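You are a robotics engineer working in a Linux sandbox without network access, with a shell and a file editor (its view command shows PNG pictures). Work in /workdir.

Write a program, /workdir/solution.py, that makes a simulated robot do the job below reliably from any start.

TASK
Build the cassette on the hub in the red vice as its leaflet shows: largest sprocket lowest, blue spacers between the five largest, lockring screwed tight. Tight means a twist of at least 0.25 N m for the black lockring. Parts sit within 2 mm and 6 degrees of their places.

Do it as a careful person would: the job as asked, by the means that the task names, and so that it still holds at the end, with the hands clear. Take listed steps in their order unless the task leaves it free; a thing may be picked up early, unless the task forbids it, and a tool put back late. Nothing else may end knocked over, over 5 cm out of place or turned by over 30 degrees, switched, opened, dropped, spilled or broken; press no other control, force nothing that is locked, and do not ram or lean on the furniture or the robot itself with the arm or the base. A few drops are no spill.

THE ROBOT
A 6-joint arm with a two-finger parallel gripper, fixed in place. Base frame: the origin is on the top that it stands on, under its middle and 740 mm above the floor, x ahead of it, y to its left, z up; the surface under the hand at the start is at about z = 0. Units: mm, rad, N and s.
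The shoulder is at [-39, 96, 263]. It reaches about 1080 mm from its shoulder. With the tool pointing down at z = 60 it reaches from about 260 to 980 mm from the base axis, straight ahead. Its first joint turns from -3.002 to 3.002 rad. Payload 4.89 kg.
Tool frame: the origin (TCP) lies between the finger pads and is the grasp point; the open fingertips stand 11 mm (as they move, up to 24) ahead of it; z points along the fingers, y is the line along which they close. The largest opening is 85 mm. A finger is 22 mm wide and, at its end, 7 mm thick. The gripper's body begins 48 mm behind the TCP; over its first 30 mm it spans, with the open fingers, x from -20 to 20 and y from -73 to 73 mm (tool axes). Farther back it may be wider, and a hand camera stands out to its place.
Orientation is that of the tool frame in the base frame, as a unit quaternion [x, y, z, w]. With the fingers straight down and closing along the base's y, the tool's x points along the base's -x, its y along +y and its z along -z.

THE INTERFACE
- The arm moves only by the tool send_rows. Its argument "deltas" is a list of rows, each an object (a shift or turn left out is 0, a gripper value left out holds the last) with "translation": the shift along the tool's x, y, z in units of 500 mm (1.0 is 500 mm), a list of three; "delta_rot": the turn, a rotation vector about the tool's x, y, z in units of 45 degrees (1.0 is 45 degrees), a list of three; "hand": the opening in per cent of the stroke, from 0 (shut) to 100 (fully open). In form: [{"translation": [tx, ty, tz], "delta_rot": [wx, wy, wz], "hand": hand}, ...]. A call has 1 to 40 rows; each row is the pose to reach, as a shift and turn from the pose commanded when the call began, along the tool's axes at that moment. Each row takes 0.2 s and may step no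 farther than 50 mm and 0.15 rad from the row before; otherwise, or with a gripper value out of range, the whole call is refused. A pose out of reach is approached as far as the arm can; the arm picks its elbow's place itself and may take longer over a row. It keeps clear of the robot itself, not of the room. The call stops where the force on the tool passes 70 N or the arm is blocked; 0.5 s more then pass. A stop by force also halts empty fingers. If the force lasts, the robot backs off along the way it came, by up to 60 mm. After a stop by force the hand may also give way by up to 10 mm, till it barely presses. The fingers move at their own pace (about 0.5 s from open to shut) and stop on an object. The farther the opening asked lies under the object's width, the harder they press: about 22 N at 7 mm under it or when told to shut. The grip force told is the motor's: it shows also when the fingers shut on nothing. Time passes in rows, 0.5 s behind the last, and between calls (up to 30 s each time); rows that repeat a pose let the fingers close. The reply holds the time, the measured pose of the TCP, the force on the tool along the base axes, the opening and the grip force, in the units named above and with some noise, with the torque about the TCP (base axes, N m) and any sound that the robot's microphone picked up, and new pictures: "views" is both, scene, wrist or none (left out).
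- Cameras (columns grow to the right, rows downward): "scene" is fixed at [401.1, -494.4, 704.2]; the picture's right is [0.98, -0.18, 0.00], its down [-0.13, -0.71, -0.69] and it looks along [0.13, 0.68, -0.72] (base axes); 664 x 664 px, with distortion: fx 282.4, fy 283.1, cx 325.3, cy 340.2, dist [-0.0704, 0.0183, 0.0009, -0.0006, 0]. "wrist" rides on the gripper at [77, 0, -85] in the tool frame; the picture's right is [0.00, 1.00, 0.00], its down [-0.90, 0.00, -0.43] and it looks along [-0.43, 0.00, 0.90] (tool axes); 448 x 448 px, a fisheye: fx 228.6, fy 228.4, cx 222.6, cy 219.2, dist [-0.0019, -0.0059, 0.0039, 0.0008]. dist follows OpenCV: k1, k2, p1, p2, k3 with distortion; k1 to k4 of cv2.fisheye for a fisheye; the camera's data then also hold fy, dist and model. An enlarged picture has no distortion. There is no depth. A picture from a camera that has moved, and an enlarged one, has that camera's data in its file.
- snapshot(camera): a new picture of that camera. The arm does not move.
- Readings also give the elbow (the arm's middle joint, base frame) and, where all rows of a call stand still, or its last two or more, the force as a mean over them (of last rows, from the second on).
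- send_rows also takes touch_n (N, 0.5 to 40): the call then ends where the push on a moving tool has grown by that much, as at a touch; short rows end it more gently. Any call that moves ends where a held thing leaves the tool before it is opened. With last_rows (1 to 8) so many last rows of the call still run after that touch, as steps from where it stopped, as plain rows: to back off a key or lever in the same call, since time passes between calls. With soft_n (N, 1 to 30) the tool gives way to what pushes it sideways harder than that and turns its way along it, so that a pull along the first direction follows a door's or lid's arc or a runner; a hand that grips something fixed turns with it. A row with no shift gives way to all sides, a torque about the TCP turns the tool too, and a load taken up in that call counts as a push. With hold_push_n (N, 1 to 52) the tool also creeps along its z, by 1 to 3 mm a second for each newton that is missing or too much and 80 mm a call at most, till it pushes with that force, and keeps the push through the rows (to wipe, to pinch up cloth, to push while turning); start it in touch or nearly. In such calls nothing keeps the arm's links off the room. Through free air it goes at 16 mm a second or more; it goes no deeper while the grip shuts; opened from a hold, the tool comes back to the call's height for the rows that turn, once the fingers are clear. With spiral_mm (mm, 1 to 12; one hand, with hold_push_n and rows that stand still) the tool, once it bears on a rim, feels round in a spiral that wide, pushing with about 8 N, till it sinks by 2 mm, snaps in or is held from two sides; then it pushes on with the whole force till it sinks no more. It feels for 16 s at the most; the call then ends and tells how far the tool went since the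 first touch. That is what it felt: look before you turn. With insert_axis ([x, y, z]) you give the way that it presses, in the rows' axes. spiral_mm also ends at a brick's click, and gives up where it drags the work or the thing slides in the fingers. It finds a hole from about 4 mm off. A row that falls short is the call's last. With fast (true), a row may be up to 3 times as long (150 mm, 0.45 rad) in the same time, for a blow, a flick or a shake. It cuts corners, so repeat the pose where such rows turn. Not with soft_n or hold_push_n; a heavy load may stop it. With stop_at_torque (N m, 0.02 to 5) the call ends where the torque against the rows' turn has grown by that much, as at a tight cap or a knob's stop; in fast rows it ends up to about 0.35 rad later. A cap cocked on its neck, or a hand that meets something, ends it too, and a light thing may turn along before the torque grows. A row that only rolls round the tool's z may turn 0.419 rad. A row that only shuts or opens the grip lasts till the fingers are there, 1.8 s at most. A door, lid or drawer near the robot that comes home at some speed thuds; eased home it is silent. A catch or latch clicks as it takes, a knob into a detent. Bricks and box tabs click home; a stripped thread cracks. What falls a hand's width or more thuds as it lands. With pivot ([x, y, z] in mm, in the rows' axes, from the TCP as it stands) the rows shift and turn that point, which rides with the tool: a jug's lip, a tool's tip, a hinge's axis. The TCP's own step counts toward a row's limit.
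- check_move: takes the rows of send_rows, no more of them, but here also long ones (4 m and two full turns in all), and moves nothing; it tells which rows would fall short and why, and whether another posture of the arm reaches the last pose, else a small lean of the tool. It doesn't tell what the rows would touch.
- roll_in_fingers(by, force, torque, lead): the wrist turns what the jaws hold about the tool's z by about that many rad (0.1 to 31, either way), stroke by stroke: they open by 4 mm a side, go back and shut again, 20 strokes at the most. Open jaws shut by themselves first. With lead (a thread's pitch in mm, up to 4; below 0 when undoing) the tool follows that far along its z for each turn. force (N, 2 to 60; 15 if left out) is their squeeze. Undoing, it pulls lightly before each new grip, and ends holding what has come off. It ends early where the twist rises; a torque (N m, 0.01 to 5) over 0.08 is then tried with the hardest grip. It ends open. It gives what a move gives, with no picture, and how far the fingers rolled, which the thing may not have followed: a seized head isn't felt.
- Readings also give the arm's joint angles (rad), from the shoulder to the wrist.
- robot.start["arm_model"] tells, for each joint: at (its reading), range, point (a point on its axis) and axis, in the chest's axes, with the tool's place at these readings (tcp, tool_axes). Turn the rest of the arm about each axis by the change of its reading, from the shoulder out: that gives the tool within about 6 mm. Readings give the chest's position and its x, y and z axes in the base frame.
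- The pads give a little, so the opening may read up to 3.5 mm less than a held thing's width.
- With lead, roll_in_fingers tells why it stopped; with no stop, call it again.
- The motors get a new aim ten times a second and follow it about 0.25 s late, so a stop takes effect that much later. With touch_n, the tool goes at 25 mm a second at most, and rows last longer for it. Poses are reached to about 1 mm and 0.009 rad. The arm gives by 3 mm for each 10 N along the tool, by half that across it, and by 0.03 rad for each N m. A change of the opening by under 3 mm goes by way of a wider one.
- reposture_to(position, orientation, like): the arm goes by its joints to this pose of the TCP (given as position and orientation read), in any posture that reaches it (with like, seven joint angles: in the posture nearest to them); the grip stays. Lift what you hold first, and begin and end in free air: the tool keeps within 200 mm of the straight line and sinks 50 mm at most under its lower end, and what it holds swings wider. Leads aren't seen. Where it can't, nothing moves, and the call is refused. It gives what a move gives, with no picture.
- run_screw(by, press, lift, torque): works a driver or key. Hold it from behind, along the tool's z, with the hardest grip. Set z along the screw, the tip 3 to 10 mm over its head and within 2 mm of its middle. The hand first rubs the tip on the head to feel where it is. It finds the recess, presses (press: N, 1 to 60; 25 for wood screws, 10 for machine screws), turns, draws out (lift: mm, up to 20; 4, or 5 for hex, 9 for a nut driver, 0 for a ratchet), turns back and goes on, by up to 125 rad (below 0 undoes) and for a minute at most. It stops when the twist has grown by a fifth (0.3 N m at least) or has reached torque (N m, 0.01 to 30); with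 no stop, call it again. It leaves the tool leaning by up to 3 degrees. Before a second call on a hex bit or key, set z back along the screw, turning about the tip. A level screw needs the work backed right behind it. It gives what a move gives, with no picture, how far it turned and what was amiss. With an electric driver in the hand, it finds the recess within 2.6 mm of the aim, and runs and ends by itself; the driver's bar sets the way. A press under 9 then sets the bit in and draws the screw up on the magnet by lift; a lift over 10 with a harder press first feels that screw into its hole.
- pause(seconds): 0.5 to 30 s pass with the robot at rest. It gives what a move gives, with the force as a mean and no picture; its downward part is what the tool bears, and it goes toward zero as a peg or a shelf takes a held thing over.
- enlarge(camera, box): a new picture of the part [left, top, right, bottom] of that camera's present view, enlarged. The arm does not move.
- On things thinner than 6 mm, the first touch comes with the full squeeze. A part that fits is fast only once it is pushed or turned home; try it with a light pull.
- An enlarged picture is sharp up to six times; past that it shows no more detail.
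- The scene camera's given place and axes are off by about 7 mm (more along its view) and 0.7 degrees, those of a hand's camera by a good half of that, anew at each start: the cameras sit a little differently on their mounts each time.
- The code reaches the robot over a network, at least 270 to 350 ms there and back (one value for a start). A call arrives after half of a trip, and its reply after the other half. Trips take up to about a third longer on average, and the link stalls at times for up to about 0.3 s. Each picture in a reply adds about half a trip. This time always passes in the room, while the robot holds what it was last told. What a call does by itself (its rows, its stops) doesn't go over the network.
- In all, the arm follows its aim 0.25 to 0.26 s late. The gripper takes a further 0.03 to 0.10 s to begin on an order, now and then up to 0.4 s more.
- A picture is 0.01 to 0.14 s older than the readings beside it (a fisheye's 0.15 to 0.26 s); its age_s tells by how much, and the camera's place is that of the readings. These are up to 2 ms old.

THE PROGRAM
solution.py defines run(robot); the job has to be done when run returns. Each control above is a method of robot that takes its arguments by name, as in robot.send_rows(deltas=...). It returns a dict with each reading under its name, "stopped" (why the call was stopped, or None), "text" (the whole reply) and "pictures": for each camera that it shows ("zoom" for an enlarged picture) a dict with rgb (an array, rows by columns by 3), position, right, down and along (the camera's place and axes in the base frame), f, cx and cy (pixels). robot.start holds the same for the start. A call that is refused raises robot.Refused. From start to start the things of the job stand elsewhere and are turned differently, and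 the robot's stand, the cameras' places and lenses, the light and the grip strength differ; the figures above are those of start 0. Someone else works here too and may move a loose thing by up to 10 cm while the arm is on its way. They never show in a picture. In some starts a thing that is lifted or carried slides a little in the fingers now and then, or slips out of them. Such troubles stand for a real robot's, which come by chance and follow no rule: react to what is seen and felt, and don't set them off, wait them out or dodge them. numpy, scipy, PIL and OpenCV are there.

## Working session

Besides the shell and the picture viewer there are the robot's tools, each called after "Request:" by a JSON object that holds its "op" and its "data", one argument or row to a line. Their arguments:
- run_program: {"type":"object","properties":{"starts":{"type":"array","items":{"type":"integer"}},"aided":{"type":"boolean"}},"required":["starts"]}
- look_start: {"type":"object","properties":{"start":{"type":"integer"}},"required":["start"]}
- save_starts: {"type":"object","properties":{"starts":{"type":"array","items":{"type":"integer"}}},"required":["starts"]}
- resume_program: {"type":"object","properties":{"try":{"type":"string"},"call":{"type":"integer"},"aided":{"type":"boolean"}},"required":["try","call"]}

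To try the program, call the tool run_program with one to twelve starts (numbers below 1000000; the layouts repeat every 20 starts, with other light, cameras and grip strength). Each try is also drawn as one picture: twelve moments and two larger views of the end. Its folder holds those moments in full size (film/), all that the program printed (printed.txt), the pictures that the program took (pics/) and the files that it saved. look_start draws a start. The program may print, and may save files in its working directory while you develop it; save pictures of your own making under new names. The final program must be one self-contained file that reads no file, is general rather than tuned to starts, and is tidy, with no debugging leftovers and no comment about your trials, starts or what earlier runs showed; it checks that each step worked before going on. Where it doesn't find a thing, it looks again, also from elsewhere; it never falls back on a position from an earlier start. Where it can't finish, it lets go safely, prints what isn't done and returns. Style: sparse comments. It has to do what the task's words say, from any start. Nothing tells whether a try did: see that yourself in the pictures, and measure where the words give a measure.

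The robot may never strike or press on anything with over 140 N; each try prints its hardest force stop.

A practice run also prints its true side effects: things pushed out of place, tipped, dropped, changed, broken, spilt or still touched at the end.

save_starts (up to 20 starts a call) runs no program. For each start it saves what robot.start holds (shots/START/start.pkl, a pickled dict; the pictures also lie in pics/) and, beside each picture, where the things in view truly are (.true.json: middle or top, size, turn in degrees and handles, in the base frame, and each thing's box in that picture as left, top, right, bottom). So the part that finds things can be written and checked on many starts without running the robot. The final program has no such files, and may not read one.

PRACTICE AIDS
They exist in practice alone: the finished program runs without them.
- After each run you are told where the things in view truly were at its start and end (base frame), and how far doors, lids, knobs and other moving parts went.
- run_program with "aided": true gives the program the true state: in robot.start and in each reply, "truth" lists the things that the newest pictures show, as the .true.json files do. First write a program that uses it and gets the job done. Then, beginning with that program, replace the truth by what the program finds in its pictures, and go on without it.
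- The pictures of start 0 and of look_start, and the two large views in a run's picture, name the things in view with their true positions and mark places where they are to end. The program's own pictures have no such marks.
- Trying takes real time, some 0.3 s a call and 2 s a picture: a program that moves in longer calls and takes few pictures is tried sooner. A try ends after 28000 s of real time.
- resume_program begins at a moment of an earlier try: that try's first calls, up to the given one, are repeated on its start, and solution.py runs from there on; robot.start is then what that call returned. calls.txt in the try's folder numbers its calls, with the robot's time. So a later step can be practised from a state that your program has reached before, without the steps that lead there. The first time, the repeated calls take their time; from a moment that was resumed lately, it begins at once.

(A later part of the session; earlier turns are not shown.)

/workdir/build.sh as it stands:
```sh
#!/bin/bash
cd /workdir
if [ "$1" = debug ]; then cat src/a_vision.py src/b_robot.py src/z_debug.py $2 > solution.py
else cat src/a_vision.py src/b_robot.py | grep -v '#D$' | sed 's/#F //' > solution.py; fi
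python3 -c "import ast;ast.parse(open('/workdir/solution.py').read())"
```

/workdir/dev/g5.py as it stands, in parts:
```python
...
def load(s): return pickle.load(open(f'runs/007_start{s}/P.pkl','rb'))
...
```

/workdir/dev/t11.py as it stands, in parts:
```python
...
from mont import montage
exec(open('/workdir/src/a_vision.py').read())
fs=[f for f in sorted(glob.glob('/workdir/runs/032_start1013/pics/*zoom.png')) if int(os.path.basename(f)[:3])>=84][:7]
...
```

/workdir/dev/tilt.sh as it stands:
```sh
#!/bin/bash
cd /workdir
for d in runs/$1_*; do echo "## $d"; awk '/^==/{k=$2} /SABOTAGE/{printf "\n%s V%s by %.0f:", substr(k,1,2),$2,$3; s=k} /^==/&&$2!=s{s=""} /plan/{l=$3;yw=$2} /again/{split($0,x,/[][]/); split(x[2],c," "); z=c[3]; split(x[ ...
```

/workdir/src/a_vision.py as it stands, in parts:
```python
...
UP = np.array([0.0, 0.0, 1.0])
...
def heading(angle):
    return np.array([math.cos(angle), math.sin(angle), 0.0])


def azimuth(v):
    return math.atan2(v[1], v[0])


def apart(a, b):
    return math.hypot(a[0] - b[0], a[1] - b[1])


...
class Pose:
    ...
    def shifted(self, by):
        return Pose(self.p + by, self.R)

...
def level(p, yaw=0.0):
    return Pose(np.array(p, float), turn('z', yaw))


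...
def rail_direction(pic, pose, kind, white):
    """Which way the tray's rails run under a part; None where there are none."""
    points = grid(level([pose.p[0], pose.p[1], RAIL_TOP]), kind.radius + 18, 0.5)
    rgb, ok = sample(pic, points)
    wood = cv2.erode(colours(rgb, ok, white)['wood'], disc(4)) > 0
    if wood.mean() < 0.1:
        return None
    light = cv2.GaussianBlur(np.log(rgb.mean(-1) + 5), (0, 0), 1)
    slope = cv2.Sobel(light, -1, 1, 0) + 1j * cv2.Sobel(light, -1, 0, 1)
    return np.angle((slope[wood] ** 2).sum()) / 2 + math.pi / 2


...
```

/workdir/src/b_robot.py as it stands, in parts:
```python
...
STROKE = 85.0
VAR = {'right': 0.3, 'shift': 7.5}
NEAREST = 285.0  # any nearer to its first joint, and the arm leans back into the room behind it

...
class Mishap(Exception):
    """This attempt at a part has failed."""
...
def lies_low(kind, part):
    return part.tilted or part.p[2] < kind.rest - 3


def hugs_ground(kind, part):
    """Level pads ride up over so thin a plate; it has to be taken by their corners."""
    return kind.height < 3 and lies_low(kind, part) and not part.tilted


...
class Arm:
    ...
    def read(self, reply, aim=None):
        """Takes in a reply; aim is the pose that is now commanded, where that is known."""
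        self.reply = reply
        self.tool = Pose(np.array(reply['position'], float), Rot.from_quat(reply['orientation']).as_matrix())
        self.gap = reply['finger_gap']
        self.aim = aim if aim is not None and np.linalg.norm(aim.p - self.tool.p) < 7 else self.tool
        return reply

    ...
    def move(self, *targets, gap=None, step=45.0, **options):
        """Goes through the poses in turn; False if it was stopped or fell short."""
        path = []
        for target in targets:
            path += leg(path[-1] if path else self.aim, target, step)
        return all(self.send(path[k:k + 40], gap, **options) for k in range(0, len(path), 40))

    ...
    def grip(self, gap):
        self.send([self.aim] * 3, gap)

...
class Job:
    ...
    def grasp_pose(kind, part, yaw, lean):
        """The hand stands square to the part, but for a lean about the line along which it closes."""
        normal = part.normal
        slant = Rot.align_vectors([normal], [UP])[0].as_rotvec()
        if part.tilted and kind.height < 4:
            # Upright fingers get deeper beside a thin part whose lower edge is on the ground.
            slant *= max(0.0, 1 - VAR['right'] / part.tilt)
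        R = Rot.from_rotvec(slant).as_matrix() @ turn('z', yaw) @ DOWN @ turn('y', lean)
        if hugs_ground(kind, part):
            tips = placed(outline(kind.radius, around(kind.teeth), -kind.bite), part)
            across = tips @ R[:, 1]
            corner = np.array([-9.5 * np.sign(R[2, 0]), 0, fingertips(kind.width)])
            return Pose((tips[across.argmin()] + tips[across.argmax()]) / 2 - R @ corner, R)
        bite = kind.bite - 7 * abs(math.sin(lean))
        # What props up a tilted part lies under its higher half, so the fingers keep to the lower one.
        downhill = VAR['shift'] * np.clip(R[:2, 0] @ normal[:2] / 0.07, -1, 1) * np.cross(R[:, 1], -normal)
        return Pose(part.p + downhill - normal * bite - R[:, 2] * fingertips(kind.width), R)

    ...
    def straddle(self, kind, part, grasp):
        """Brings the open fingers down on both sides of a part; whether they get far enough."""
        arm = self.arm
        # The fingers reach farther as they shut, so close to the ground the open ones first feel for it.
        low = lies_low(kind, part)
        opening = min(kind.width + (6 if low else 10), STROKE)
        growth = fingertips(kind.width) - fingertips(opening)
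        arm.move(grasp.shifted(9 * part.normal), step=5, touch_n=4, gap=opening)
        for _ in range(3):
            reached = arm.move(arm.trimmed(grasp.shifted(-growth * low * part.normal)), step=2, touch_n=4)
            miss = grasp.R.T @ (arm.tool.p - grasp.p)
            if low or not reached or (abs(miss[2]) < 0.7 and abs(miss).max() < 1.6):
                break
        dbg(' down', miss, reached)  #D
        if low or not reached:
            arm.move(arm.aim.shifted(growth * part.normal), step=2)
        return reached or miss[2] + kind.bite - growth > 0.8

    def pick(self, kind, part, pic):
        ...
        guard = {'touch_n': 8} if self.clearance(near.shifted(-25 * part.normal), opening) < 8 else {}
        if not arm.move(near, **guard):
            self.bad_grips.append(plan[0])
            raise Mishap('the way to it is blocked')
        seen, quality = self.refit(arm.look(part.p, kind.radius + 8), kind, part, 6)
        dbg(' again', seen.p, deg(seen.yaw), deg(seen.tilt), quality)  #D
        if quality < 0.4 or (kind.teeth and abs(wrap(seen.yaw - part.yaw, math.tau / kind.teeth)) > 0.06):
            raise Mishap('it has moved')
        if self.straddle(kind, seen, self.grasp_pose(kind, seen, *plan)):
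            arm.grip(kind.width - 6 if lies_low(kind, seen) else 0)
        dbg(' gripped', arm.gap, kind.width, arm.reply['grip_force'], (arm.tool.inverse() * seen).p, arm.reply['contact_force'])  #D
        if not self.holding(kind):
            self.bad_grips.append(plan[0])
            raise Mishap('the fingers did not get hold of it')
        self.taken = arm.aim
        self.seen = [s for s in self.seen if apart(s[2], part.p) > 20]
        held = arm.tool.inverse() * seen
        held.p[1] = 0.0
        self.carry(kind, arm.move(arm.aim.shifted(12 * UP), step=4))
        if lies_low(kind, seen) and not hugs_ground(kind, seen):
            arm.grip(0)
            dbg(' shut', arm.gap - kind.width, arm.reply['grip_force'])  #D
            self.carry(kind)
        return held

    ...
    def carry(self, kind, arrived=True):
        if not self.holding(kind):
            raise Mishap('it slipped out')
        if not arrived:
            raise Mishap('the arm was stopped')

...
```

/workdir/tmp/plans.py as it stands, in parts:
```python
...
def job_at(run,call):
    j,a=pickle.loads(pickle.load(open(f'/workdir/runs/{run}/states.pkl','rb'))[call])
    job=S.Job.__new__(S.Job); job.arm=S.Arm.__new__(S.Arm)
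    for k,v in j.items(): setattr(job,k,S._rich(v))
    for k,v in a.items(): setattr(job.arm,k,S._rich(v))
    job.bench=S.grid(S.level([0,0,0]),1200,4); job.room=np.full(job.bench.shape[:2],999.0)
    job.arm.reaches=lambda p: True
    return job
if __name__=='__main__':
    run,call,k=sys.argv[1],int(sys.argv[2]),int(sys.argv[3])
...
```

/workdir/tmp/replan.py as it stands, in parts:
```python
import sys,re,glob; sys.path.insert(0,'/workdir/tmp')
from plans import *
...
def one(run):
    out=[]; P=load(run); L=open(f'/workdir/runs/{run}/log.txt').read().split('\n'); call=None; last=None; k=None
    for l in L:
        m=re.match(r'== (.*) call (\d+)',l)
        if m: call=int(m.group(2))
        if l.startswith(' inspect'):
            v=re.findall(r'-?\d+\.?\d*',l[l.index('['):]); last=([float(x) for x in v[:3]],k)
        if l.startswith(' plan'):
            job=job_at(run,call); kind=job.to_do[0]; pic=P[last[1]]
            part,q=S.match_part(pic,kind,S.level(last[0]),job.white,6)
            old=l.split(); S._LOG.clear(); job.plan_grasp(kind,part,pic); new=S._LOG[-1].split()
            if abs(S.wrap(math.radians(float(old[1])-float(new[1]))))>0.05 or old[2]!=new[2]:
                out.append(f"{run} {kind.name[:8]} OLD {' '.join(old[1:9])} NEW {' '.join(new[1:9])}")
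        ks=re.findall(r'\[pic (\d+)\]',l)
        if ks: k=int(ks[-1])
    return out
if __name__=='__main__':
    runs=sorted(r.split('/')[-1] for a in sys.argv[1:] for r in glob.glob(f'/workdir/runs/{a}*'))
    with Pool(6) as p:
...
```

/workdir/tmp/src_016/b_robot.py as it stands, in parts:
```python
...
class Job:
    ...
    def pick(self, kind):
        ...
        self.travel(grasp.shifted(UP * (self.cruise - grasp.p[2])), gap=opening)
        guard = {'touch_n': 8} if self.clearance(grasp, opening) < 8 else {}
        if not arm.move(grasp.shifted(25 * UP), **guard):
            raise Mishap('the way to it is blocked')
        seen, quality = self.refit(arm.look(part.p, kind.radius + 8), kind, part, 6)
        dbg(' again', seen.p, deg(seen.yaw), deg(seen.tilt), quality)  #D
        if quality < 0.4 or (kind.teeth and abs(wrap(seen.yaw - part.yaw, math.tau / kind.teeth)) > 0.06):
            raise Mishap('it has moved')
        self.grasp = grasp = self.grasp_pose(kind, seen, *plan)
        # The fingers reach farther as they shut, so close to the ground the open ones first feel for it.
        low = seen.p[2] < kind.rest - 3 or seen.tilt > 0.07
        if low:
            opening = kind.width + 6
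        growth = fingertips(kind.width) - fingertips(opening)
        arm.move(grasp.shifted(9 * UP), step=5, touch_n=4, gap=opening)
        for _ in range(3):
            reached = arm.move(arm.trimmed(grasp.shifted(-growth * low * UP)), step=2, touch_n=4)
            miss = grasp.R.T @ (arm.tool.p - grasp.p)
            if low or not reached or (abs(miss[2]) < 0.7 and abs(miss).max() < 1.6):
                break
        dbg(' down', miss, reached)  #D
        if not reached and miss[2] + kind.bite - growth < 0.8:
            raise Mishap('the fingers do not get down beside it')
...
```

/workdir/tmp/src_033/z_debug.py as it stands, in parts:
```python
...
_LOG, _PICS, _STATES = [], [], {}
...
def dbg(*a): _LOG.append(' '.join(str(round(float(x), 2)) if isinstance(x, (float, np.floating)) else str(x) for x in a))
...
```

Request:
{"op": "run_program", "data": {
  "starts": [0,1,3,4,9,11]
}}

```text
start 0: the program ran to its end; ended at 578 s after 361 calls; force stops 0; side effects: none; picture: runs/035_start0/film.png
truly, at the start (base frame, mm): eighteen-tooth sprocket middle [396.0, 68.0, 15.0], turned -13.0 degrees; sprocket spacer middle [789.0, 268.0, 15.0], turned -3.0 degrees; seventeen-tooth sprocket middle [420.0, 170.0, 15.0], turned -13.0 degrees; sprocket spacer middle [866.0, 119.0, 15.0], turned -3.0 degrees; sixteen-tooth sprocket middle [444.0, 270.0, 15.0], turned -13.0 degrees; sprocket spacer middle [870.0, 194.0, 15.0], turned -3.0 degrees; fifteen-tooth sprocket middle [493.0, 45.0, 15.0], turned -13.0 degrees; sprocket spacer middle [874.0, 268.0, 15.0], turned -3.0 degrees; fourteen-tooth sprocket middle [517.0, 147.0, 15.0], turned -13.0 degrees; thirteen-tooth sprocket middle [541.0, 247.0, 16.0], turned -13.0 degrees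; twelve-tooth sprocket middle [781.0, 133.0, 16.0], turned -3.0 degrees; black lockring middle [755.0, 385.0, 7.0], turned 18.0 degrees; leaflet middle [75.0, 542.0, 133.0], turned 0.0 degrees; ball ring middle [280.0, 348.0, 8.0], turned 0.0 degrees; leaflet middle [551.0, 533.0, 133.0], turned 1.0 degrees; large ball cage middle [185.0, 383.0, 3.0], turned 0.0 degrees
truly, at the end (base frame, mm): eighteen-tooth sprocket middle [395.0, 68.0, 15.0], turned -14.0 degrees; sprocket spacer middle [789.0, 267.0, 15.0], turned -2.0 degrees; seventeen-tooth sprocket middle [421.0, 172.0, 15.0], turned -14.0 degrees; sprocket spacer middle [866.0, 119.0, 15.0], turned 9.0 degrees; sixteen-tooth sprocket middle [444.0, 273.0, 15.0], turned -13.0 degrees; sprocket spacer middle [872.0, 193.0, 15.0], turned -3.0 degrees; fifteen-tooth sprocket middle [501.0, 55.0, 15.0], turned -6.0 degrees; sprocket spacer middle [875.0, 268.0, 15.0], turned -3.0 degrees; fourteen-tooth sprocket middle [502.0, 153.0, 14.0], turned -13.0 degrees; thirteen-tooth sprocket middle [542.0, 248.0, 16.0], turned -13.0 degrees; twelve-tooth sprocket middle [784.0, 133.0, 16.0], turned -3.0 degrees; black lockring middle [755.0, 385.0, 7.0], turned 18.0 degrees; spacer rest middle [829.0, 195.0, 7.0], turned -3.0 degrees; valve core box middle [985.0, 173.0, 12.0], turned -5.0 degrees; puncture kit middle [990.0, 73.0, 11.0], turned 86.0 degrees; chain box middle [980.0, -52.0, 14.0], turned 93.0 degrees
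The cassette is built and its lockring is tight.

start 1: the program ran to its end; ended at 602 s after 352 calls; force stops 0; side effects: none; picture: runs/035_start1/film.png
truly, at the start (base frame, mm): eighteen-tooth sprocket middle [204.0, 382.0, 15.0], turned 44.0 degrees; sprocket spacer middle [371.0, 753.0, 15.0], turned 46.0 degrees; seventeen-tooth sprocket middle [131.0, 458.0, 15.0], turned 44.0 degrees; sprocket spacer middle [534.0, 713.0, 15.0], turned 46.0 degrees; sixteen-tooth sprocket middle [61.0, 532.0, 15.0], turned 44.0 degrees; sprocket spacer middle [480.0, 765.0, 15.0], turned 46.0 degrees; fifteen-tooth sprocket middle [276.0, 450.0, 15.0], turned 44.0 degrees; sprocket spacer middle [426.0, 817.0, 15.0], turned 46.0 degrees; fourteen-tooth sprocket middle [204.0, 527.0, 15.0], turned 44.0 degrees; thirteen-tooth sprocket middle [133.0, 601.0, 16.0], turned 44.0 degrees; twelve-tooth sprocket middle [468.0, 659.0, 16.0], turned 46.0 degrees; black lockring middle [273.0, 748.0, 7.0], turned 42.0 degrees; sprocket rest middle [168.0, 492.0, 7.0], turned 44.0 degrees; gear ring middle [15.0, 380.0, 15.0], turned 45.0 degrees; planet cage middle [79.0, 316.0, 14.0], turned 45.0 degrees; ball ring middle [-49.0, 444.0, 8.0], turned 45.0 degrees
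truly, at the end (base frame, mm): eighteen-tooth sprocket middle [204.0, 383.0, 15.0], turned 44.0 degrees; sprocket spacer middle [368.0, 753.0, 15.0], turned 47.0 degrees; seventeen-tooth sprocket middle [132.0, 459.0, 15.0], turned 44.0 degrees; sprocket spacer middle [475.0, 768.0, 15.0], turned 48.0 degrees; sixteen-tooth sprocket middle [61.0, 534.0, 15.0], turned 45.0 degrees; sprocket spacer middle [503.0, 794.0, 6.0], turned 35.0 degrees; fifteen-tooth sprocket middle [277.0, 454.0, 15.0], turned 44.0 degrees; sprocket spacer middle [422.0, 818.0, 15.0], turned 47.0 degrees; fourteen-tooth sprocket middle [205.0, 530.0, 15.0], turned 44.0 degrees; thirteen-tooth sprocket middle [131.0, 604.0, 16.0], turned 44.0 degrees; twelve-tooth sprocket middle [466.0, 663.0, 16.0], turned 46.0 degrees; black lockring middle [273.0, 748.0, 7.0], turned 42.0 degrees; spacer rest middle [448.0, 736.0, 7.0], turned 47.0 degrees; valve core box middle [574.0, 819.0, 12.0], turned 40.0 degrees; puncture kit middle [648.0, 751.0, 11.0], turned 131.0 degrees; chain box middle [729.0, 656.0, 14.0], turned 138.0 degrees
The cassette is built and its lockring is tight.

start 3: the program ran to its end; ended at 506 s after 320 calls; force stops 0; side effects: none; picture: runs/035_start3/film.png
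truly, at the start (base frame, mm): eighteen-tooth sprocket middle [380.0, 107.0, 15.0], turned -1.0 degrees; sprocket spacer middle [742.0, 321.0, 16.0], turned 8.0 degrees; seventeen-tooth sprocket middle [381.0, 212.0, 15.0], turned -1.0 degrees; sprocket spacer middle [847.0, 190.0, 16.0], turned 8.0 degrees; sixteen-tooth sprocket middle [383.0, 315.0, 15.0], turned -1.0 degrees; sprocket spacer middle [836.0, 264.0, 16.0], turned 8.0 degrees; fifteen-tooth sprocket middle [480.0, 106.0, 15.0], turned -1.0 degrees; sprocket spacer middle [825.0, 338.0, 16.0], turned 8.0 degrees; fourteen-tooth sprocket middle [481.0, 211.0, 15.0], turned -1.0 degrees; thirteen-tooth sprocket middle [483.0, 314.0, 16.0], turned -1.0 degrees; twelve-tooth sprocket middle [761.0, 187.0, 16.0], turned 8.0 degrees; black lockring middle [659.0, 393.0, 7.0], turned 27.0 degrees
truly, at the end (base frame, mm): eighteen-tooth sprocket middle [379.0, 108.0, 15.0], turned -1.0 degrees; sprocket spacer middle [742.0, 320.0, 16.0], turned 8.0 degrees; seventeen-tooth sprocket middle [382.0, 213.0, 15.0], turned -1.0 degrees; sprocket spacer middle [846.0, 190.0, 16.0], turned 9.0 degrees; sixteen-tooth sprocket middle [382.0, 316.0, 15.0], turned -1.0 degrees; sprocket spacer middle [835.0, 266.0, 16.0], turned 5.0 degrees; fifteen-tooth sprocket middle [480.0, 106.0, 15.0], turned -1.0 degrees; sprocket spacer middle [825.0, 338.0, 16.0], turned 8.0 degrees; fourteen-tooth sprocket middle [481.0, 211.0, 15.0], turned -1.0 degrees; thirteen-tooth sprocket middle [482.0, 314.0, 16.0], turned 0.0 degrees; twelve-tooth sprocket middle [761.0, 188.0, 16.0], turned 9.0 degrees; black lockring middle [659.0, 393.0, 7.0], turned 27.0 degrees; spacer rest middle [794.0, 257.0, 7.0], turned 8.0 degrees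; valve core box middle [935.0, 223.0, 12.0], turned -5.0 degrees; puncture kit middle [940.0, 123.0, 11.0], turned 86.0 degrees; chain box middle [930.0, -2.0, 14.0], turned 93.0 degrees
The cassette is built and its lockring is tight.

start 4: the program ran to its end; ended at 732 s after 394 calls; force stops 0; side effects: none; picture: runs/035_start4/film.png
truly, at the start (base frame, mm): eighteen-tooth sprocket middle [318.0, 403.0, 15.0], turned 67.0 degrees; sprocket spacer middle [382.0, 718.0, 15.0], turned 23.0 degrees; seventeen-tooth sprocket middle [222.0, 445.0, 15.0], turned 67.0 degrees; sprocket spacer middle [516.0, 618.0, 15.0], turned 23.0 degrees; sixteen-tooth sprocket middle [127.0, 485.0, 15.0], turned 67.0 degrees; sprocket spacer middle [487.0, 687.0, 15.0], turned 23.0 degrees; fifteen-tooth sprocket middle [357.0, 495.0, 15.0], turned 67.0 degrees; sprocket spacer middle [458.0, 756.0, 15.0], turned 23.0 degrees; fourteen-tooth sprocket middle [261.0, 537.0, 15.0], turned 67.0 degrees; thirteen-tooth sprocket middle [166.0, 577.0, 16.0], turned 67.0 degrees; twelve-tooth sprocket middle [434.0, 594.0, 16.0], turned 23.0 degrees; black lockring middle [315.0, 822.0, 7.0], turned -50.0 degrees
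truly, at the end (base frame, mm): eighteen-tooth sprocket middle [311.0, 385.0, 15.0], turned 62.0 degrees; sprocket spacer middle [385.0, 724.0, 15.0], turned 22.0 degrees; seventeen-tooth sprocket middle [215.0, 427.0, 15.0], turned 65.0 degrees; sprocket spacer middle [517.0, 621.0, 15.0], turned 22.0 degrees; sixteen-tooth sprocket middle [122.0, 471.0, 15.0], turned 65.0 degrees; sprocket spacer middle [488.0, 690.0, 15.0], turned 22.0 degrees; fifteen-tooth sprocket middle [315.0, 441.0, 11.0], turned 47.0 degrees; sprocket spacer middle [461.0, 759.0, 15.0], turned 21.0 degrees; fourteen-tooth sprocket middle [257.0, 522.0, 15.0], turned 67.0 degrees; thirteen-tooth sprocket middle [164.0, 563.0, 16.0], turned 62.0 degrees; twelve-tooth sprocket middle [436.0, 602.0, 16.0], turned 22.0 degrees; black lockring middle [315.0, 822.0, 7.0], turned -50.0 degrees; spacer rest middle [450.0, 675.0, 7.0], turned 22.0 degrees; valve core box middle [573.0, 819.0, 12.0], turned 40.0 degrees; puncture kit middle [648.0, 752.0, 11.0], turned 131.0 degrees; sprocket rest middle [232.0, 470.0, 7.0], turned 65.0 degrees
The cassette is built and its lockring is tight.

start 9: the program ran to its end; ended at 768 s after 374 calls; force stops 1, the hardest at 70 N; side effects: none; picture: runs/035_start9/film.png
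truly, at the start (base frame, mm): eighteen-tooth sprocket middle [278.0, 225.0, 15.0], turned -23.0 degrees; sprocket spacer middle [670.0, 267.0, 15.0], turned 9.0 degrees; seventeen-tooth sprocket middle [319.0, 322.0, 15.0], turned -23.0 degrees; sprocket spacer middle [776.0, 137.0, 15.0], turned 9.0 degrees; sixteen-tooth sprocket middle [359.0, 417.0, 15.0], turned -23.0 degrees; sprocket spacer middle [764.0, 211.0, 15.0], turned 9.0 degrees; fifteen-tooth sprocket middle [370.0, 186.0, 15.0], turned -23.0 degrees; sprocket spacer middle [753.0, 285.0, 15.0], turned 9.0 degrees; fourteen-tooth sprocket middle [411.0, 283.0, 15.0], turned -23.0 degrees; thirteen-tooth sprocket middle [451.0, 377.0, 16.0], turned -23.0 degrees; twelve-tooth sprocket middle [690.0, 134.0, 16.0], turned 9.0 degrees; black lockring middle [688.0, 447.0, 7.0], turned 16.0 degrees
truly, at the end (base frame, mm): eighteen-tooth sprocket middle [337.0, 172.0, 13.0], turned -43.0 degrees; sprocket spacer middle [751.0, 282.0, 15.0], turned 9.0 degrees; seventeen-tooth sprocket middle [321.0, 317.0, 15.0], turned -23.0 degrees; sprocket spacer middle [771.0, 138.0, 16.0], turned 10.0 degrees; sixteen-tooth sprocket middle [361.0, 411.0, 15.0], turned -24.0 degrees; sprocket spacer middle [765.0, 210.0, 15.0], turned 9.0 degrees; fifteen-tooth sprocket middle [365.0, 175.0, 19.0], turned -31.0 degrees; sprocket spacer middle [837.0, 282.0, 2.0], turned 3.0 degrees; fourteen-tooth sprocket middle [413.0, 282.0, 15.0], turned -23.0 degrees; thirteen-tooth sprocket middle [454.0, 379.0, 16.0], turned -23.0 degrees; twelve-tooth sprocket middle [693.0, 134.0, 16.0], turned 9.0 degrees; black lockring middle [688.0, 447.0, 7.0], turned 16.0 degrees; spacer rest middle [723.0, 203.0, 7.0],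 turned 9.0 degrees; puncture kit middle [890.0, 123.0, 11.0], turned 86.0 degrees; valve core box middle [885.0, 223.0, 12.0], turned -5.0 degrees; chain box middle [880.0, -2.0, 14.0], turned 93.0 degrees
The cassette is built and its lockring is tight.

start 11: the program ran to its end; ended at 533 s after 350 calls; force stops 0; side effects: none; picture: runs/035_start11/film.png
truly, at the start (base frame, mm): eighteen-tooth sprocket middle [349.0, 146.0, 15.0], turned 3.0 degrees; sprocket spacer middle [780.0, 269.0, 16.0], turned -35.0 degrees; seventeen-tooth sprocket middle [343.0, 251.0, 15.0], turned 3.0 degrees; sprocket spacer middle [768.0, 102.0, 16.0], turned -35.0 degrees; sixteen-tooth sprocket middle [337.0, 354.0, 15.0], turned 3.0 degrees; sprocket spacer middle [811.0, 163.0, 16.0], turned -35.0 degrees; fifteen-tooth sprocket middle [449.0, 152.0, 15.0], turned 3.0 degrees; sprocket spacer middle [853.0, 225.0, 16.0], turned -35.0 degrees; fourteen-tooth sprocket middle [443.0, 256.0, 15.0], turned 3.0 degrees; thirteen-tooth sprocket middle [437.0, 359.0, 16.0], turned 3.0 degrees; twelve-tooth sprocket middle [704.0, 158.0, 16.0], turned -35.0 degrees; black lockring middle [674.0, 383.0, 7.0], turned 162.0 degrees; leaflet middle [25.0, 542.0, 133.0], turned 0.0 degrees
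truly, at the end (base frame, mm): eighteen-tooth sprocket middle [349.0, 144.0, 15.0], turned 4.0 degrees; sprocket spacer middle [779.0, 270.0, 16.0], turned -35.0 degrees; seventeen-tooth sprocket middle [343.0, 249.0, 15.0], turned 3.0 degrees; sprocket spacer middle [768.0, 103.0, 16.0], turned -37.0 degrees; sixteen-tooth sprocket middle [339.0, 352.0, 15.0], turned 2.0 degrees; sprocket spacer middle [812.0, 163.0, 15.0], turned -37.0 degrees; fifteen-tooth sprocket middle [450.0, 150.0, 15.0], turned 3.0 degrees; sprocket spacer middle [852.0, 226.0, 16.0], turned -35.0 degrees; fourteen-tooth sprocket middle [443.0, 256.0, 15.0], turned 2.0 degrees; thirteen-tooth sprocket middle [437.0, 358.0, 16.0], turned 3.0 degrees; twelve-tooth sprocket middle [703.0, 158.0, 16.0], turned -34.0 degrees; black lockring middle [674.0, 383.0, 7.0], turned 162.0 degrees; spacer rest middle [775.0, 188.0, 7.0], turned -35.0 degrees; valve core box middle [935.0, 173.0, 12.0], turned -5.0 degrees; puncture kit middle [940.0, 73.0, 11.0], turned 86.0 degrees; chain box middle [930.0, -52.0, 14.0], turned 93.0 degrees
The cassette is built and its lockring is tight.
```

```bash
cd /workdir && dev/tilt.sh 035 | grep -v '^$' | awk '/^##/{print ""; print; next} /^[0-9s]/{printf "\n%s", $0; n=0; next} {n++; printf "%s%s", (n>1?"\n            ":""), $0}' | sed 's/   */ /g' | cut -c1-125
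```

```text
## runs/035_start0

18 V2 by 25: z14.4 t9.3 yaw-13 l0 dn1.53 gap-0.8 F12.4 S-0.79/21.0 (t9.5 q0.92)
sp V2 by 22: z15.4 t16.3 yaw165 l0 dn-5.62 gap-6.0 F0.1 <fingers did>
 z13.6 t9.0 yaw9 l0 dn-0.42 gap-1.2 F10.4 S-1.16/21.2 (t6.6 q0.61)
17 V2 by 33: z13.7 t8.2 yaw-13 l0 dn0.5 gap-0.7 F12.7 S-0.7/21.2 (t8.5 q0.94)
16 V2 by 25: z14.6 t10.3 yaw-12 l0 dn1.06 gap-0.8 F12.8 S-0.81/21.3 (t10.2 q0.92)
15 V0 by 14: z15.9 t14.1 yaw169 l0 dn-5.59 gap-0.2 F11.8 S-0.21/21.2 (t14.5 q0.83)
sp V1 by 16: z16.4 t18.3 yaw-1 l0 dn-6.19 gap-1.5 F10.4 S-1.46/21.1 (t18.3 q0.56)
14 V0 by 17: z15.4 t14.3 yaw168 l0 dn-6.42 gap6.5 F0.1 <fingers did>
 z15.9 t14.3 yaw168 l0 dn-6.02 gap6.3 F0.0 <fingers did>
 z15.8 t14.3 yaw18 l0 dn-5.89 gap6.5 F0.1 <fingers did>
 z15.7 t14.4 yaw58 l0 dn-5.18 gap-5.0 F1.1 <fingers did>
13 V2 by 16: z18.4 t20.7 yaw168 l0 dn-0.9 gap0.2 F13.2 S0.23/21.2 (t21.3 q0.84)
12 V2 by 14: z18.5 t19.4 yaw-3 l0 dn0.68 gap0.1 F12.4 S0.07/21.3 (t19.0 q0.83)
## runs/035_start1

18 V0 by 18: z14.5 t20.4 yaw44 l0 dn-6.71 gap6.4 F0.0 <fingers did>
 z14.4 t20.3 yaw44 l0 dn-0.05 gap-0.9 F14.9 S-0.89/35.3 (t18.8 q0.89)
sp V2 by 18: z10.5 t20.5 yaw45 l-0.2 dn-3.82 gap-1.5 F13.8 S-1.46/34.5 (t21.1 q0.55)
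17 V0 by 21: z14.6 t10.5 yaw44 l0 dn1.33 gap-0.7 F14.1 S-0.7/35.6 (t10.4 q0.9)
16 V1 by 16: z12.9 t19.5 yaw44 l0 dn-1.55 gap-0.6 F18.0 S-0.61/36.2 (t19.5 q0.88)
15 V2 by 24: z14.0 t11.0 yaw43 l0 dn0.59 gap-0.5 F17.8 S-0.51/35.8 (t11.8 q0.93)
sp V0 by 14: z17.5 t0.3 yaw136 l0 dn0.16 gap0.2 F37.1 (t0.3 q0.6)
14 V1 by 21: z14.0 t12.4 yaw44 l0 dn0.12 gap-0.4 F19.1 S-0.39/35.3 (t12.4 q0.88)
13 V2 by 19: z17.1 t17.6 yaw44 l0 dn-0.79 gap0.2 F19.1 S0.23/35.9 (t18.1 q0.96)
12 V2 by 14: z12.6 t22.4 yaw46 l0 dn-0.26 gap0.4 F19.6 S0.37/35.8 (t22.8 q0.94)
## runs/035_start11

18 V0 by 26: z12.8 t17.5 yaw4 l0 dn-0.94 gap-0.9 F18.0 S-0.89/35.7 (t18.0 q0.91)
sp V0 by 22: z11.0 t22.3 yaw-36 l0 dn-3.88 gap-1.5 F14.7 S-1.46/35.3 (t23.1 q0.55)
17 V2 by 37: z12.9 t7.7 yaw2 l0 dn-0.11 gap-0.9 F17.6 S-0.9/35.6 (t7.7 q0.9)
16 V2 by 14: z15.7 t12.8 yaw3 l0 dn-5.77 gap6.6 F0.1 <fingers did>
 z15.7 t12.8 yaw32 l0 dn-5.25 gap-5.4 F0.8 <fingers did>
 z15.0 t11.9 yaw3 l0 dn1.45 gap-0.4 F17.9 S-0.41/35.5 (t11.9 q0.91)
15 V2 by 30: z13.4 t9.9 yaw3 l0 dn0.15 gap-0.6 F17.6 S-0.61/35.5 (t9.9 q0.92)
sp V1 by 17: z12.0 t23.9 yaw-35 l0 dn-3.24 gap-1.5 F15.1 S-1.46/35.4 (t23.6 q0.55)
14 V2 by 14: z12.9 t21.7 yaw0 l0 dn-2.58 gap0.0 F19.7 S0.01/35.9 (t21.7 q0.92)
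13 V0 by 14: z18.0 t20.7 yaw4 l0 dn-1.18 gap0.1 F21.6 S0.13/36.0 (t20.2 q0.88)
12 V1 by 29: z15.5 t11.2 yaw-34 l0 dn0.12 gap-0.1 F21.9 S-0.13/36.5 (t11.4 q0.94)
## runs/035_start3

18 V2 by 13: z15.8 t0.8 yaw89 l0 dn-0.13 gap-0.1 F22.6 (t0.9 q0.85)
sp V2 by 17: z10.2 t21.6 yaw8 l0 dn-4.16 gap-1.5 F13.5 S-1.46/22.2 (t21.4 q0.58)
17 V2 by 26: z13.9 t9.5 yaw0 l0 dn0.7 gap-0.7 F13.9 S-0.7/22.6 (t9.6 q0.88)
16 V1 by 36: z13.0 t8.3 yaw0 l0 dn-0.35 gap-0.5 F17.6 S-0.51/22.6 (t8.5 q0.88)
15 V2 by 25: z12.9 t20.3 yaw0 l0 dn-2.16 gap-0.4 F19.6 S-0.41/19.9 (t20.4 q0.9)
sp V1 by 21: z15.6 t17.4 yaw10 l0 dn0.6 gap-0.3 F18.2 S-0.26/22.1 (t18.1 q0.7)
14 V0 by 32: z12.9 t9.9 yaw179 l0 dn-0.7 gap-0.4 F19.5 S-0.39/20.0 (t10.0 q0.9)
13 V1 by 14: z18.0 t20.9 yaw0 l0 dn-1.43 gap-0.1 F21.8 S-0.07/22.4 (t21.3 q0.94)
12 V2 by 20: z17.4 t15.4 yaw8 l0 dn1.12 gap-0.1 F22.4 S-0.13/22.0 (t16.0 q0.86)
## runs/035_start4

18 V2 by 29: z13.8 t8.6 yaw67 l0 dn0.88 gap-0.8 F14.8 S-0.79/24.8 (t8.7 q0.85)
sp V0 by 14: z15.8 t18.2 yaw19 l0 dn0.61 gap-1.2 F13.6 S-1.16/24.3 (t17.7 q0.69)
17 V2 by 21: z13.8 t19.6 yaw67 l0 dn-0.91 gap-0.6 F14.9 S-0.6/24.0 (t20.3 q0.87)
16 V2 by 17: z15.3 t12.6 yaw66 l0 dn-5.95 gap6.3 F0.0 <fingers did>
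 z15.6 t12.6 yaw36 l0 dn-5.62 gap6.5 F0.0 <fingers did>
 z15.5 t12.6 yaw96 l0 dn-5.79 gap6.2 F0.1 <fingers did>
 z15.5 t12.6 yaw66 l0 dn1.73 gap-0.6 F14.3 S-0.61/23.8 (t12.4 q0.9)
15 V2 by 35: z17.0 t1.0 yaw13 l0 dn-1.96 gap-61.7 F15.2 <fingers did>
 z16.9 t1.0 yaw111 l0 dn-1.66 gap-50.1 F25.2 <fingers did> <the 15-tooth>
sp V2 by 22: z15.1 t15.7 yaw10 l0 dn-0.93 gap-0.1 F14.7 S-0.06/24.0 (t17.1 q0.69)
14 V0 by 19: z16.2 t0.8 yaw-23 l0 dn-0.22 gap0.6 F24.9 (t1.3 q0.93)
13 V2 by 15: z19.3 t0.8 yaw151 l0 dn0.39 gap0.6 F25.1 (t1.5 q0.88)
12 V0 by 14: z18.4 t19.7 yaw21 l0 dn0.1 gap0.3 F14.8 S-0.23/23.6 (t19.6 q0.91)
## runs/035_start9

18 V2 by 38: z17.0 t1.4 yaw26 l0 dn-0.7 gap-61.5 F5.4 <fingers did> <the 18-tooth>
sp V1 by 16: <has moved> z17.4 t0.3 yaw98 l0 dn0.5 gap0.0 F21.7 (t0.1 q0.6)
17 V0 by 23: z14.0 t9.8 yaw-22 l0 dn0.74 gap-0.8 F12.9 S-0.8/20.8 (t9.7 q0.93)
16 V1 by 28: z11.5 t17.2 yaw157 l0 dn-2.47 gap-0.7 F12.4 S-0.71/21.4 (t15.7 q0.88)
15 V2 by 28: z10.4 t15.8 yaw-22 l0 dn-2.63 gap0.4 F17.0 S0.39/21.7 (t15.6 q0.95)
sp V2 by 23: z14.2 t11.3 yaw10 l0 dn0.06 gap-1.8 F10.6 S-1.76/21.6 (t14.8 q0.71)
14 V0 by 33: z12.9 t10.0 yaw157 l0 dn-0.86 gap-0.5 F13.5 S-0.49/20.7 (t10.1 q0.92)
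13 V1 by 26: z15.9 t14.1 yaw157 l0 dn-0.86 gap0.0 F16.8 S0.03/22.4 (t14.5 q0.93)
12 V1 by 28: z12.6 t23.1 yaw8 l0 dn-0.05 gap0.2 F16.8 S0.07/21.2 (t23.1 q0.92)
```

```bash
cd /workdir && python3 - <<'E'
p='/workdir/src/b_robot.py'; s=open(p).read()
def rep(a,b):
    global s
    assert s.count(a)==1,(s.count(a),a); s=s.replace(a,b)
rep("VAR = {'right': 0.3, 'shift': 7.5}\n","")
rep("1 - VAR['right'] / part.tilt","1 - 0.25 / part.tilt")
rep("        downhill = VAR['shift'] * np.clip(","        downhill = 7.5 * np.clip(")
rep('"""Brings the open fingers down on both sides of a part; whether they get far enough."""','"""Brings the open fingers down on both sides of a part; how far below its top they get."""')
rep("        return reached or miss[2] + kind.bite - growth > 0.8\n","        return kind.bite if reached else kind.bite + miss[2] - growth\n")
rep("""        if self.straddle(kind, seen, self.grasp_pose(kind, seen, *plan)):
            arm.grip(kind.width - 6 if lies_low(kind, seen) else 0)
""","""        grasp = self.grasp_pose(kind, seen, *plan)
        depth = self.straddle(kind, seen, grasp)
        if depth < 2.0 and seen.tilted:
            depth = self.straddle(kind, seen, grasp.shifted(4 * heading(azimuth(seen.normal)) - 4 * seen.tilt * UP))
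        if depth > 0.8:
            arm.grip(kind.width - 6)
""")
rep("""        self.carry(kind, arm.move(arm.aim.shifted(12 * UP), step=4))
        if lies_low(kind, seen) and not hugs_ground(kind, seen):
""","""        if not lies_low(kind, seen):
            arm.grip(0)
        self.carry(kind, arm.move(arm.aim.shifted(12 * UP), step=4))
        if lies_low(kind, seen) and not hugs_ground(kind, seen):
""")
open(p,'w').write(s)
p='/workdir/src/a_vision.py'; s=open(p).read()
rep("""    return np.angle((slope[wood] ** 2).sum()) / 2 + math.pi / 2
""","""    across = np.angle((slope[wood] ** 2).sum()) / 2
    aside = np.average((points[wood] - pose.p) @ heading(across), weights=abs(slope[wood]) ** 2 + 1e-9)
    dbg('  aside', aside)  #D
    return across + math.pi / 2 if abs(aside) < 16 else None
""")
open(p,'w').write(s)
E
./build.sh debug
cat > tmp/aside.py <<'E'
import sys,re,glob; sys.path.insert(0,'/workdir/tmp')
from plans import *
from multiprocessing import Pool
def one(run):
    out=[]; P=load(run); L=open(f'/workdir/runs/{run}/log.txt').read().split('\n'); call=None; last=None; k=None
    for l in L:
        m=re.match(r'== (.*) call (\d+)',l)
        if m: call=int(m.group(2))
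        if l.startswith(' inspect'):
            v=re.findall(r'-?\d+\.?\d*',l[l.index('['):]); last=([float(x) for x in v[:3]],k,l[9:l.index('[')-1])
        if l.startswith(' plan') and 'None' not in l:
            job=job_at(run,call); kind=next(q for q in S.KINDS if q.name==last[2])
            S._LOG.clear(); S.rail_direction(P[last[1]],S.level(last[0]),kind,job.white); out.append(f"{kind.name[:2]}:{float(S._LOG[-1].split()[1]):.0f}")
        ks=re.findall(r'\[pic (\d+)\]',l)
        if ks: k=int(ks[-1])
    return run+' '+' '.join(out)
if __name__=='__main__':
    runs=sorted(r.split('/')[-1] for a in sys.argv[1:] for r in glob.glob(f'/workdir/runs/{a}*'))
    with Pool(6) as p:
        for o in p.map(one,runs): print(o)
E
OMP_NUM_THREADS=1 python3 tmp/aside.py 030_ 033_ 035_start4 035_start9
```

```text
030_start1000 18:2 sp:-2 17:2 sp:-6 16:-0 sp:-6 15:-2 sp:0 14:-1 13:-2 12:1
030_start1001 18:1 sp:-6 17:-1 sp:-6 16:1 sp:-5 15:-5 sp:2 14:-3 13:-4 12:0
030_start1002 18:2 sp:3 17:1 sp:-8 16:0 sp:-10 15:-2 sp:-9 14:-2 13:-2 12:-2
030_start1003 18:1 sp:-7 17:1 sp:-5 16:1 sp:2 15:-4 sp:-7 14:-2 13:-1 12:1
030_start1004 18:2 sp:-9 17:1 sp:-10 16:-0 sp:-7 15:-3 sp:2 14:-1 13:-1 12:-0
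030_start1005 18:1 sp:-9 17:1 sp:-5 16:-1 sp:-9 15:-3 sp:-0 14:-2 13:-2 12:2
030_start1006 18:2 sp:-2 17:3 sp:-3 16:1 sp:-2 15:-1 sp:2 14:0 13:0 12:-0
030_start1007 18:-0 sp:-10 17:-0 sp:1 16:1 sp:-9 15:-5 sp:-10 14:-5 13:-6 12:1
030_start1008 18:3 sp:-6 17:3 sp:-8 16:2 sp:-9 15:-3 sp:2 14:0 13:1 12:2
030_start1009 18:2 sp:1 17:1 sp:-6 16:-1 sp:-4 15:-2 sp:-3 14:-3 13:-4 12:1
030_start1010 18:0 sp:-4 17:0 sp:-5 16:-2 sp:-3 15:-5 sp:1 14:-2 13:-3 12:0
030_start1011 18:2 sp:-5 17:2 sp:-5 16:0 sp:0 15:-2 sp:-7 14:-1 13:-0 12:1
033_start3006 18:0 sp:-3 17:2 sp:-1 16:1 sp:-1 15:-2 sp:3 14:0 13:1 12:1
033_start3010 18:3 sp:-6 17:-0 sp:-8 16:-2 sp:2 15:-3 sp:-6 14:-4 13:-5 12:-0
033_start3012 18:2 sp:4 17:0 sp:-10 16:0 sp:-8 15:-5 sp:-9 14:-6 13:-5 12:-2
033_start3013 18:0 sp:-6 17:2 sp:-0 16:1 sp:-8 15:-4 sp:-8 14:-0 13:1 12:3
033_start3016 18:1 sp:-3 17:0 sp:-7 16:-1 sp:-7 15:-2 sp:1 14:-1 13:-1 12:2
033_start3032 18:2 sp:-10 17:0 sp:-7 16:0 sp:1 15:-2 sp:-8 14:-2 14:-6 13:-2 12:1
033_start3052 18:1 sp:-7 17:0 sp:-9 16:-0 sp:-8 15:-3 sp:3 14:-4 13:-4 12:2
033_start3072 18:2 sp:-8 17:1 sp:-10 16:-0 sp:-9 15:-3 sp:3 14:-3 13:-4 12:1
035_start4 18:1 sp:-9 17:1 16:1 15:-1 15:29 15:26 sp:-8 14:-7 14:7 13:-4 13:6 12:0
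035_start9 18:1 18:-18 sp:-3 sp:1 17:-2 16:-2 15:-6 sp:-7 14:-3 13:-5 12:1
```

```bash
cd /workdir && cat > tmp/x4.py <<'E'

# dev only: lay parts down off their rails, to practise the tilted grip
_pick = Job.pick
_DONE = {}
_rd = rail_direction
_LAST = [None]
def rail_direction(*a):
    _LAST[0] = _rd(*a)
    return _LAST[0]
def _pick2(self, kind, part, pic):
    n = len(self.built)
    _LAST[0] = None
    held = _pick(self, kind, part, pic)
    if n in _DONE or kind.height > 6 or _LAST[0] is None: return held
    arm = self.arm
    _DONE[n] = True
    rng = np.random.default_rng(int(self.hub.p[0] * 1e4) + 977 * n)
    if rng.random() < 0.35: return held
    across = heading(_LAST[0] + math.pi / 2) * rng.choice([-1, 1])
    if across @ (part.p - self.hub.p) < 0 and apart(part.p, self.hub.p) < 130: across = -across
    by = rng.uniform(13, kind.radius + 6)
    if apart(part.p + by * across, arm.foot) < 290: across = -across
    dbg('SABOTAGE', 0, by)
    arm.move(arm.aim.shifted(by * across), step=10)
    arm.move(arm.aim.shifted(-5 * UP), step=2, touch_n=3)
    arm.grip(min(kind.width + 8, STROKE))
    arm.move(arm.aim.shifted(10 * UP))
    raise Mishap('it slipped out')
Job.pick = _pick2
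E
./build.sh debug tmp/x4.py
```

```text
(no output)
```

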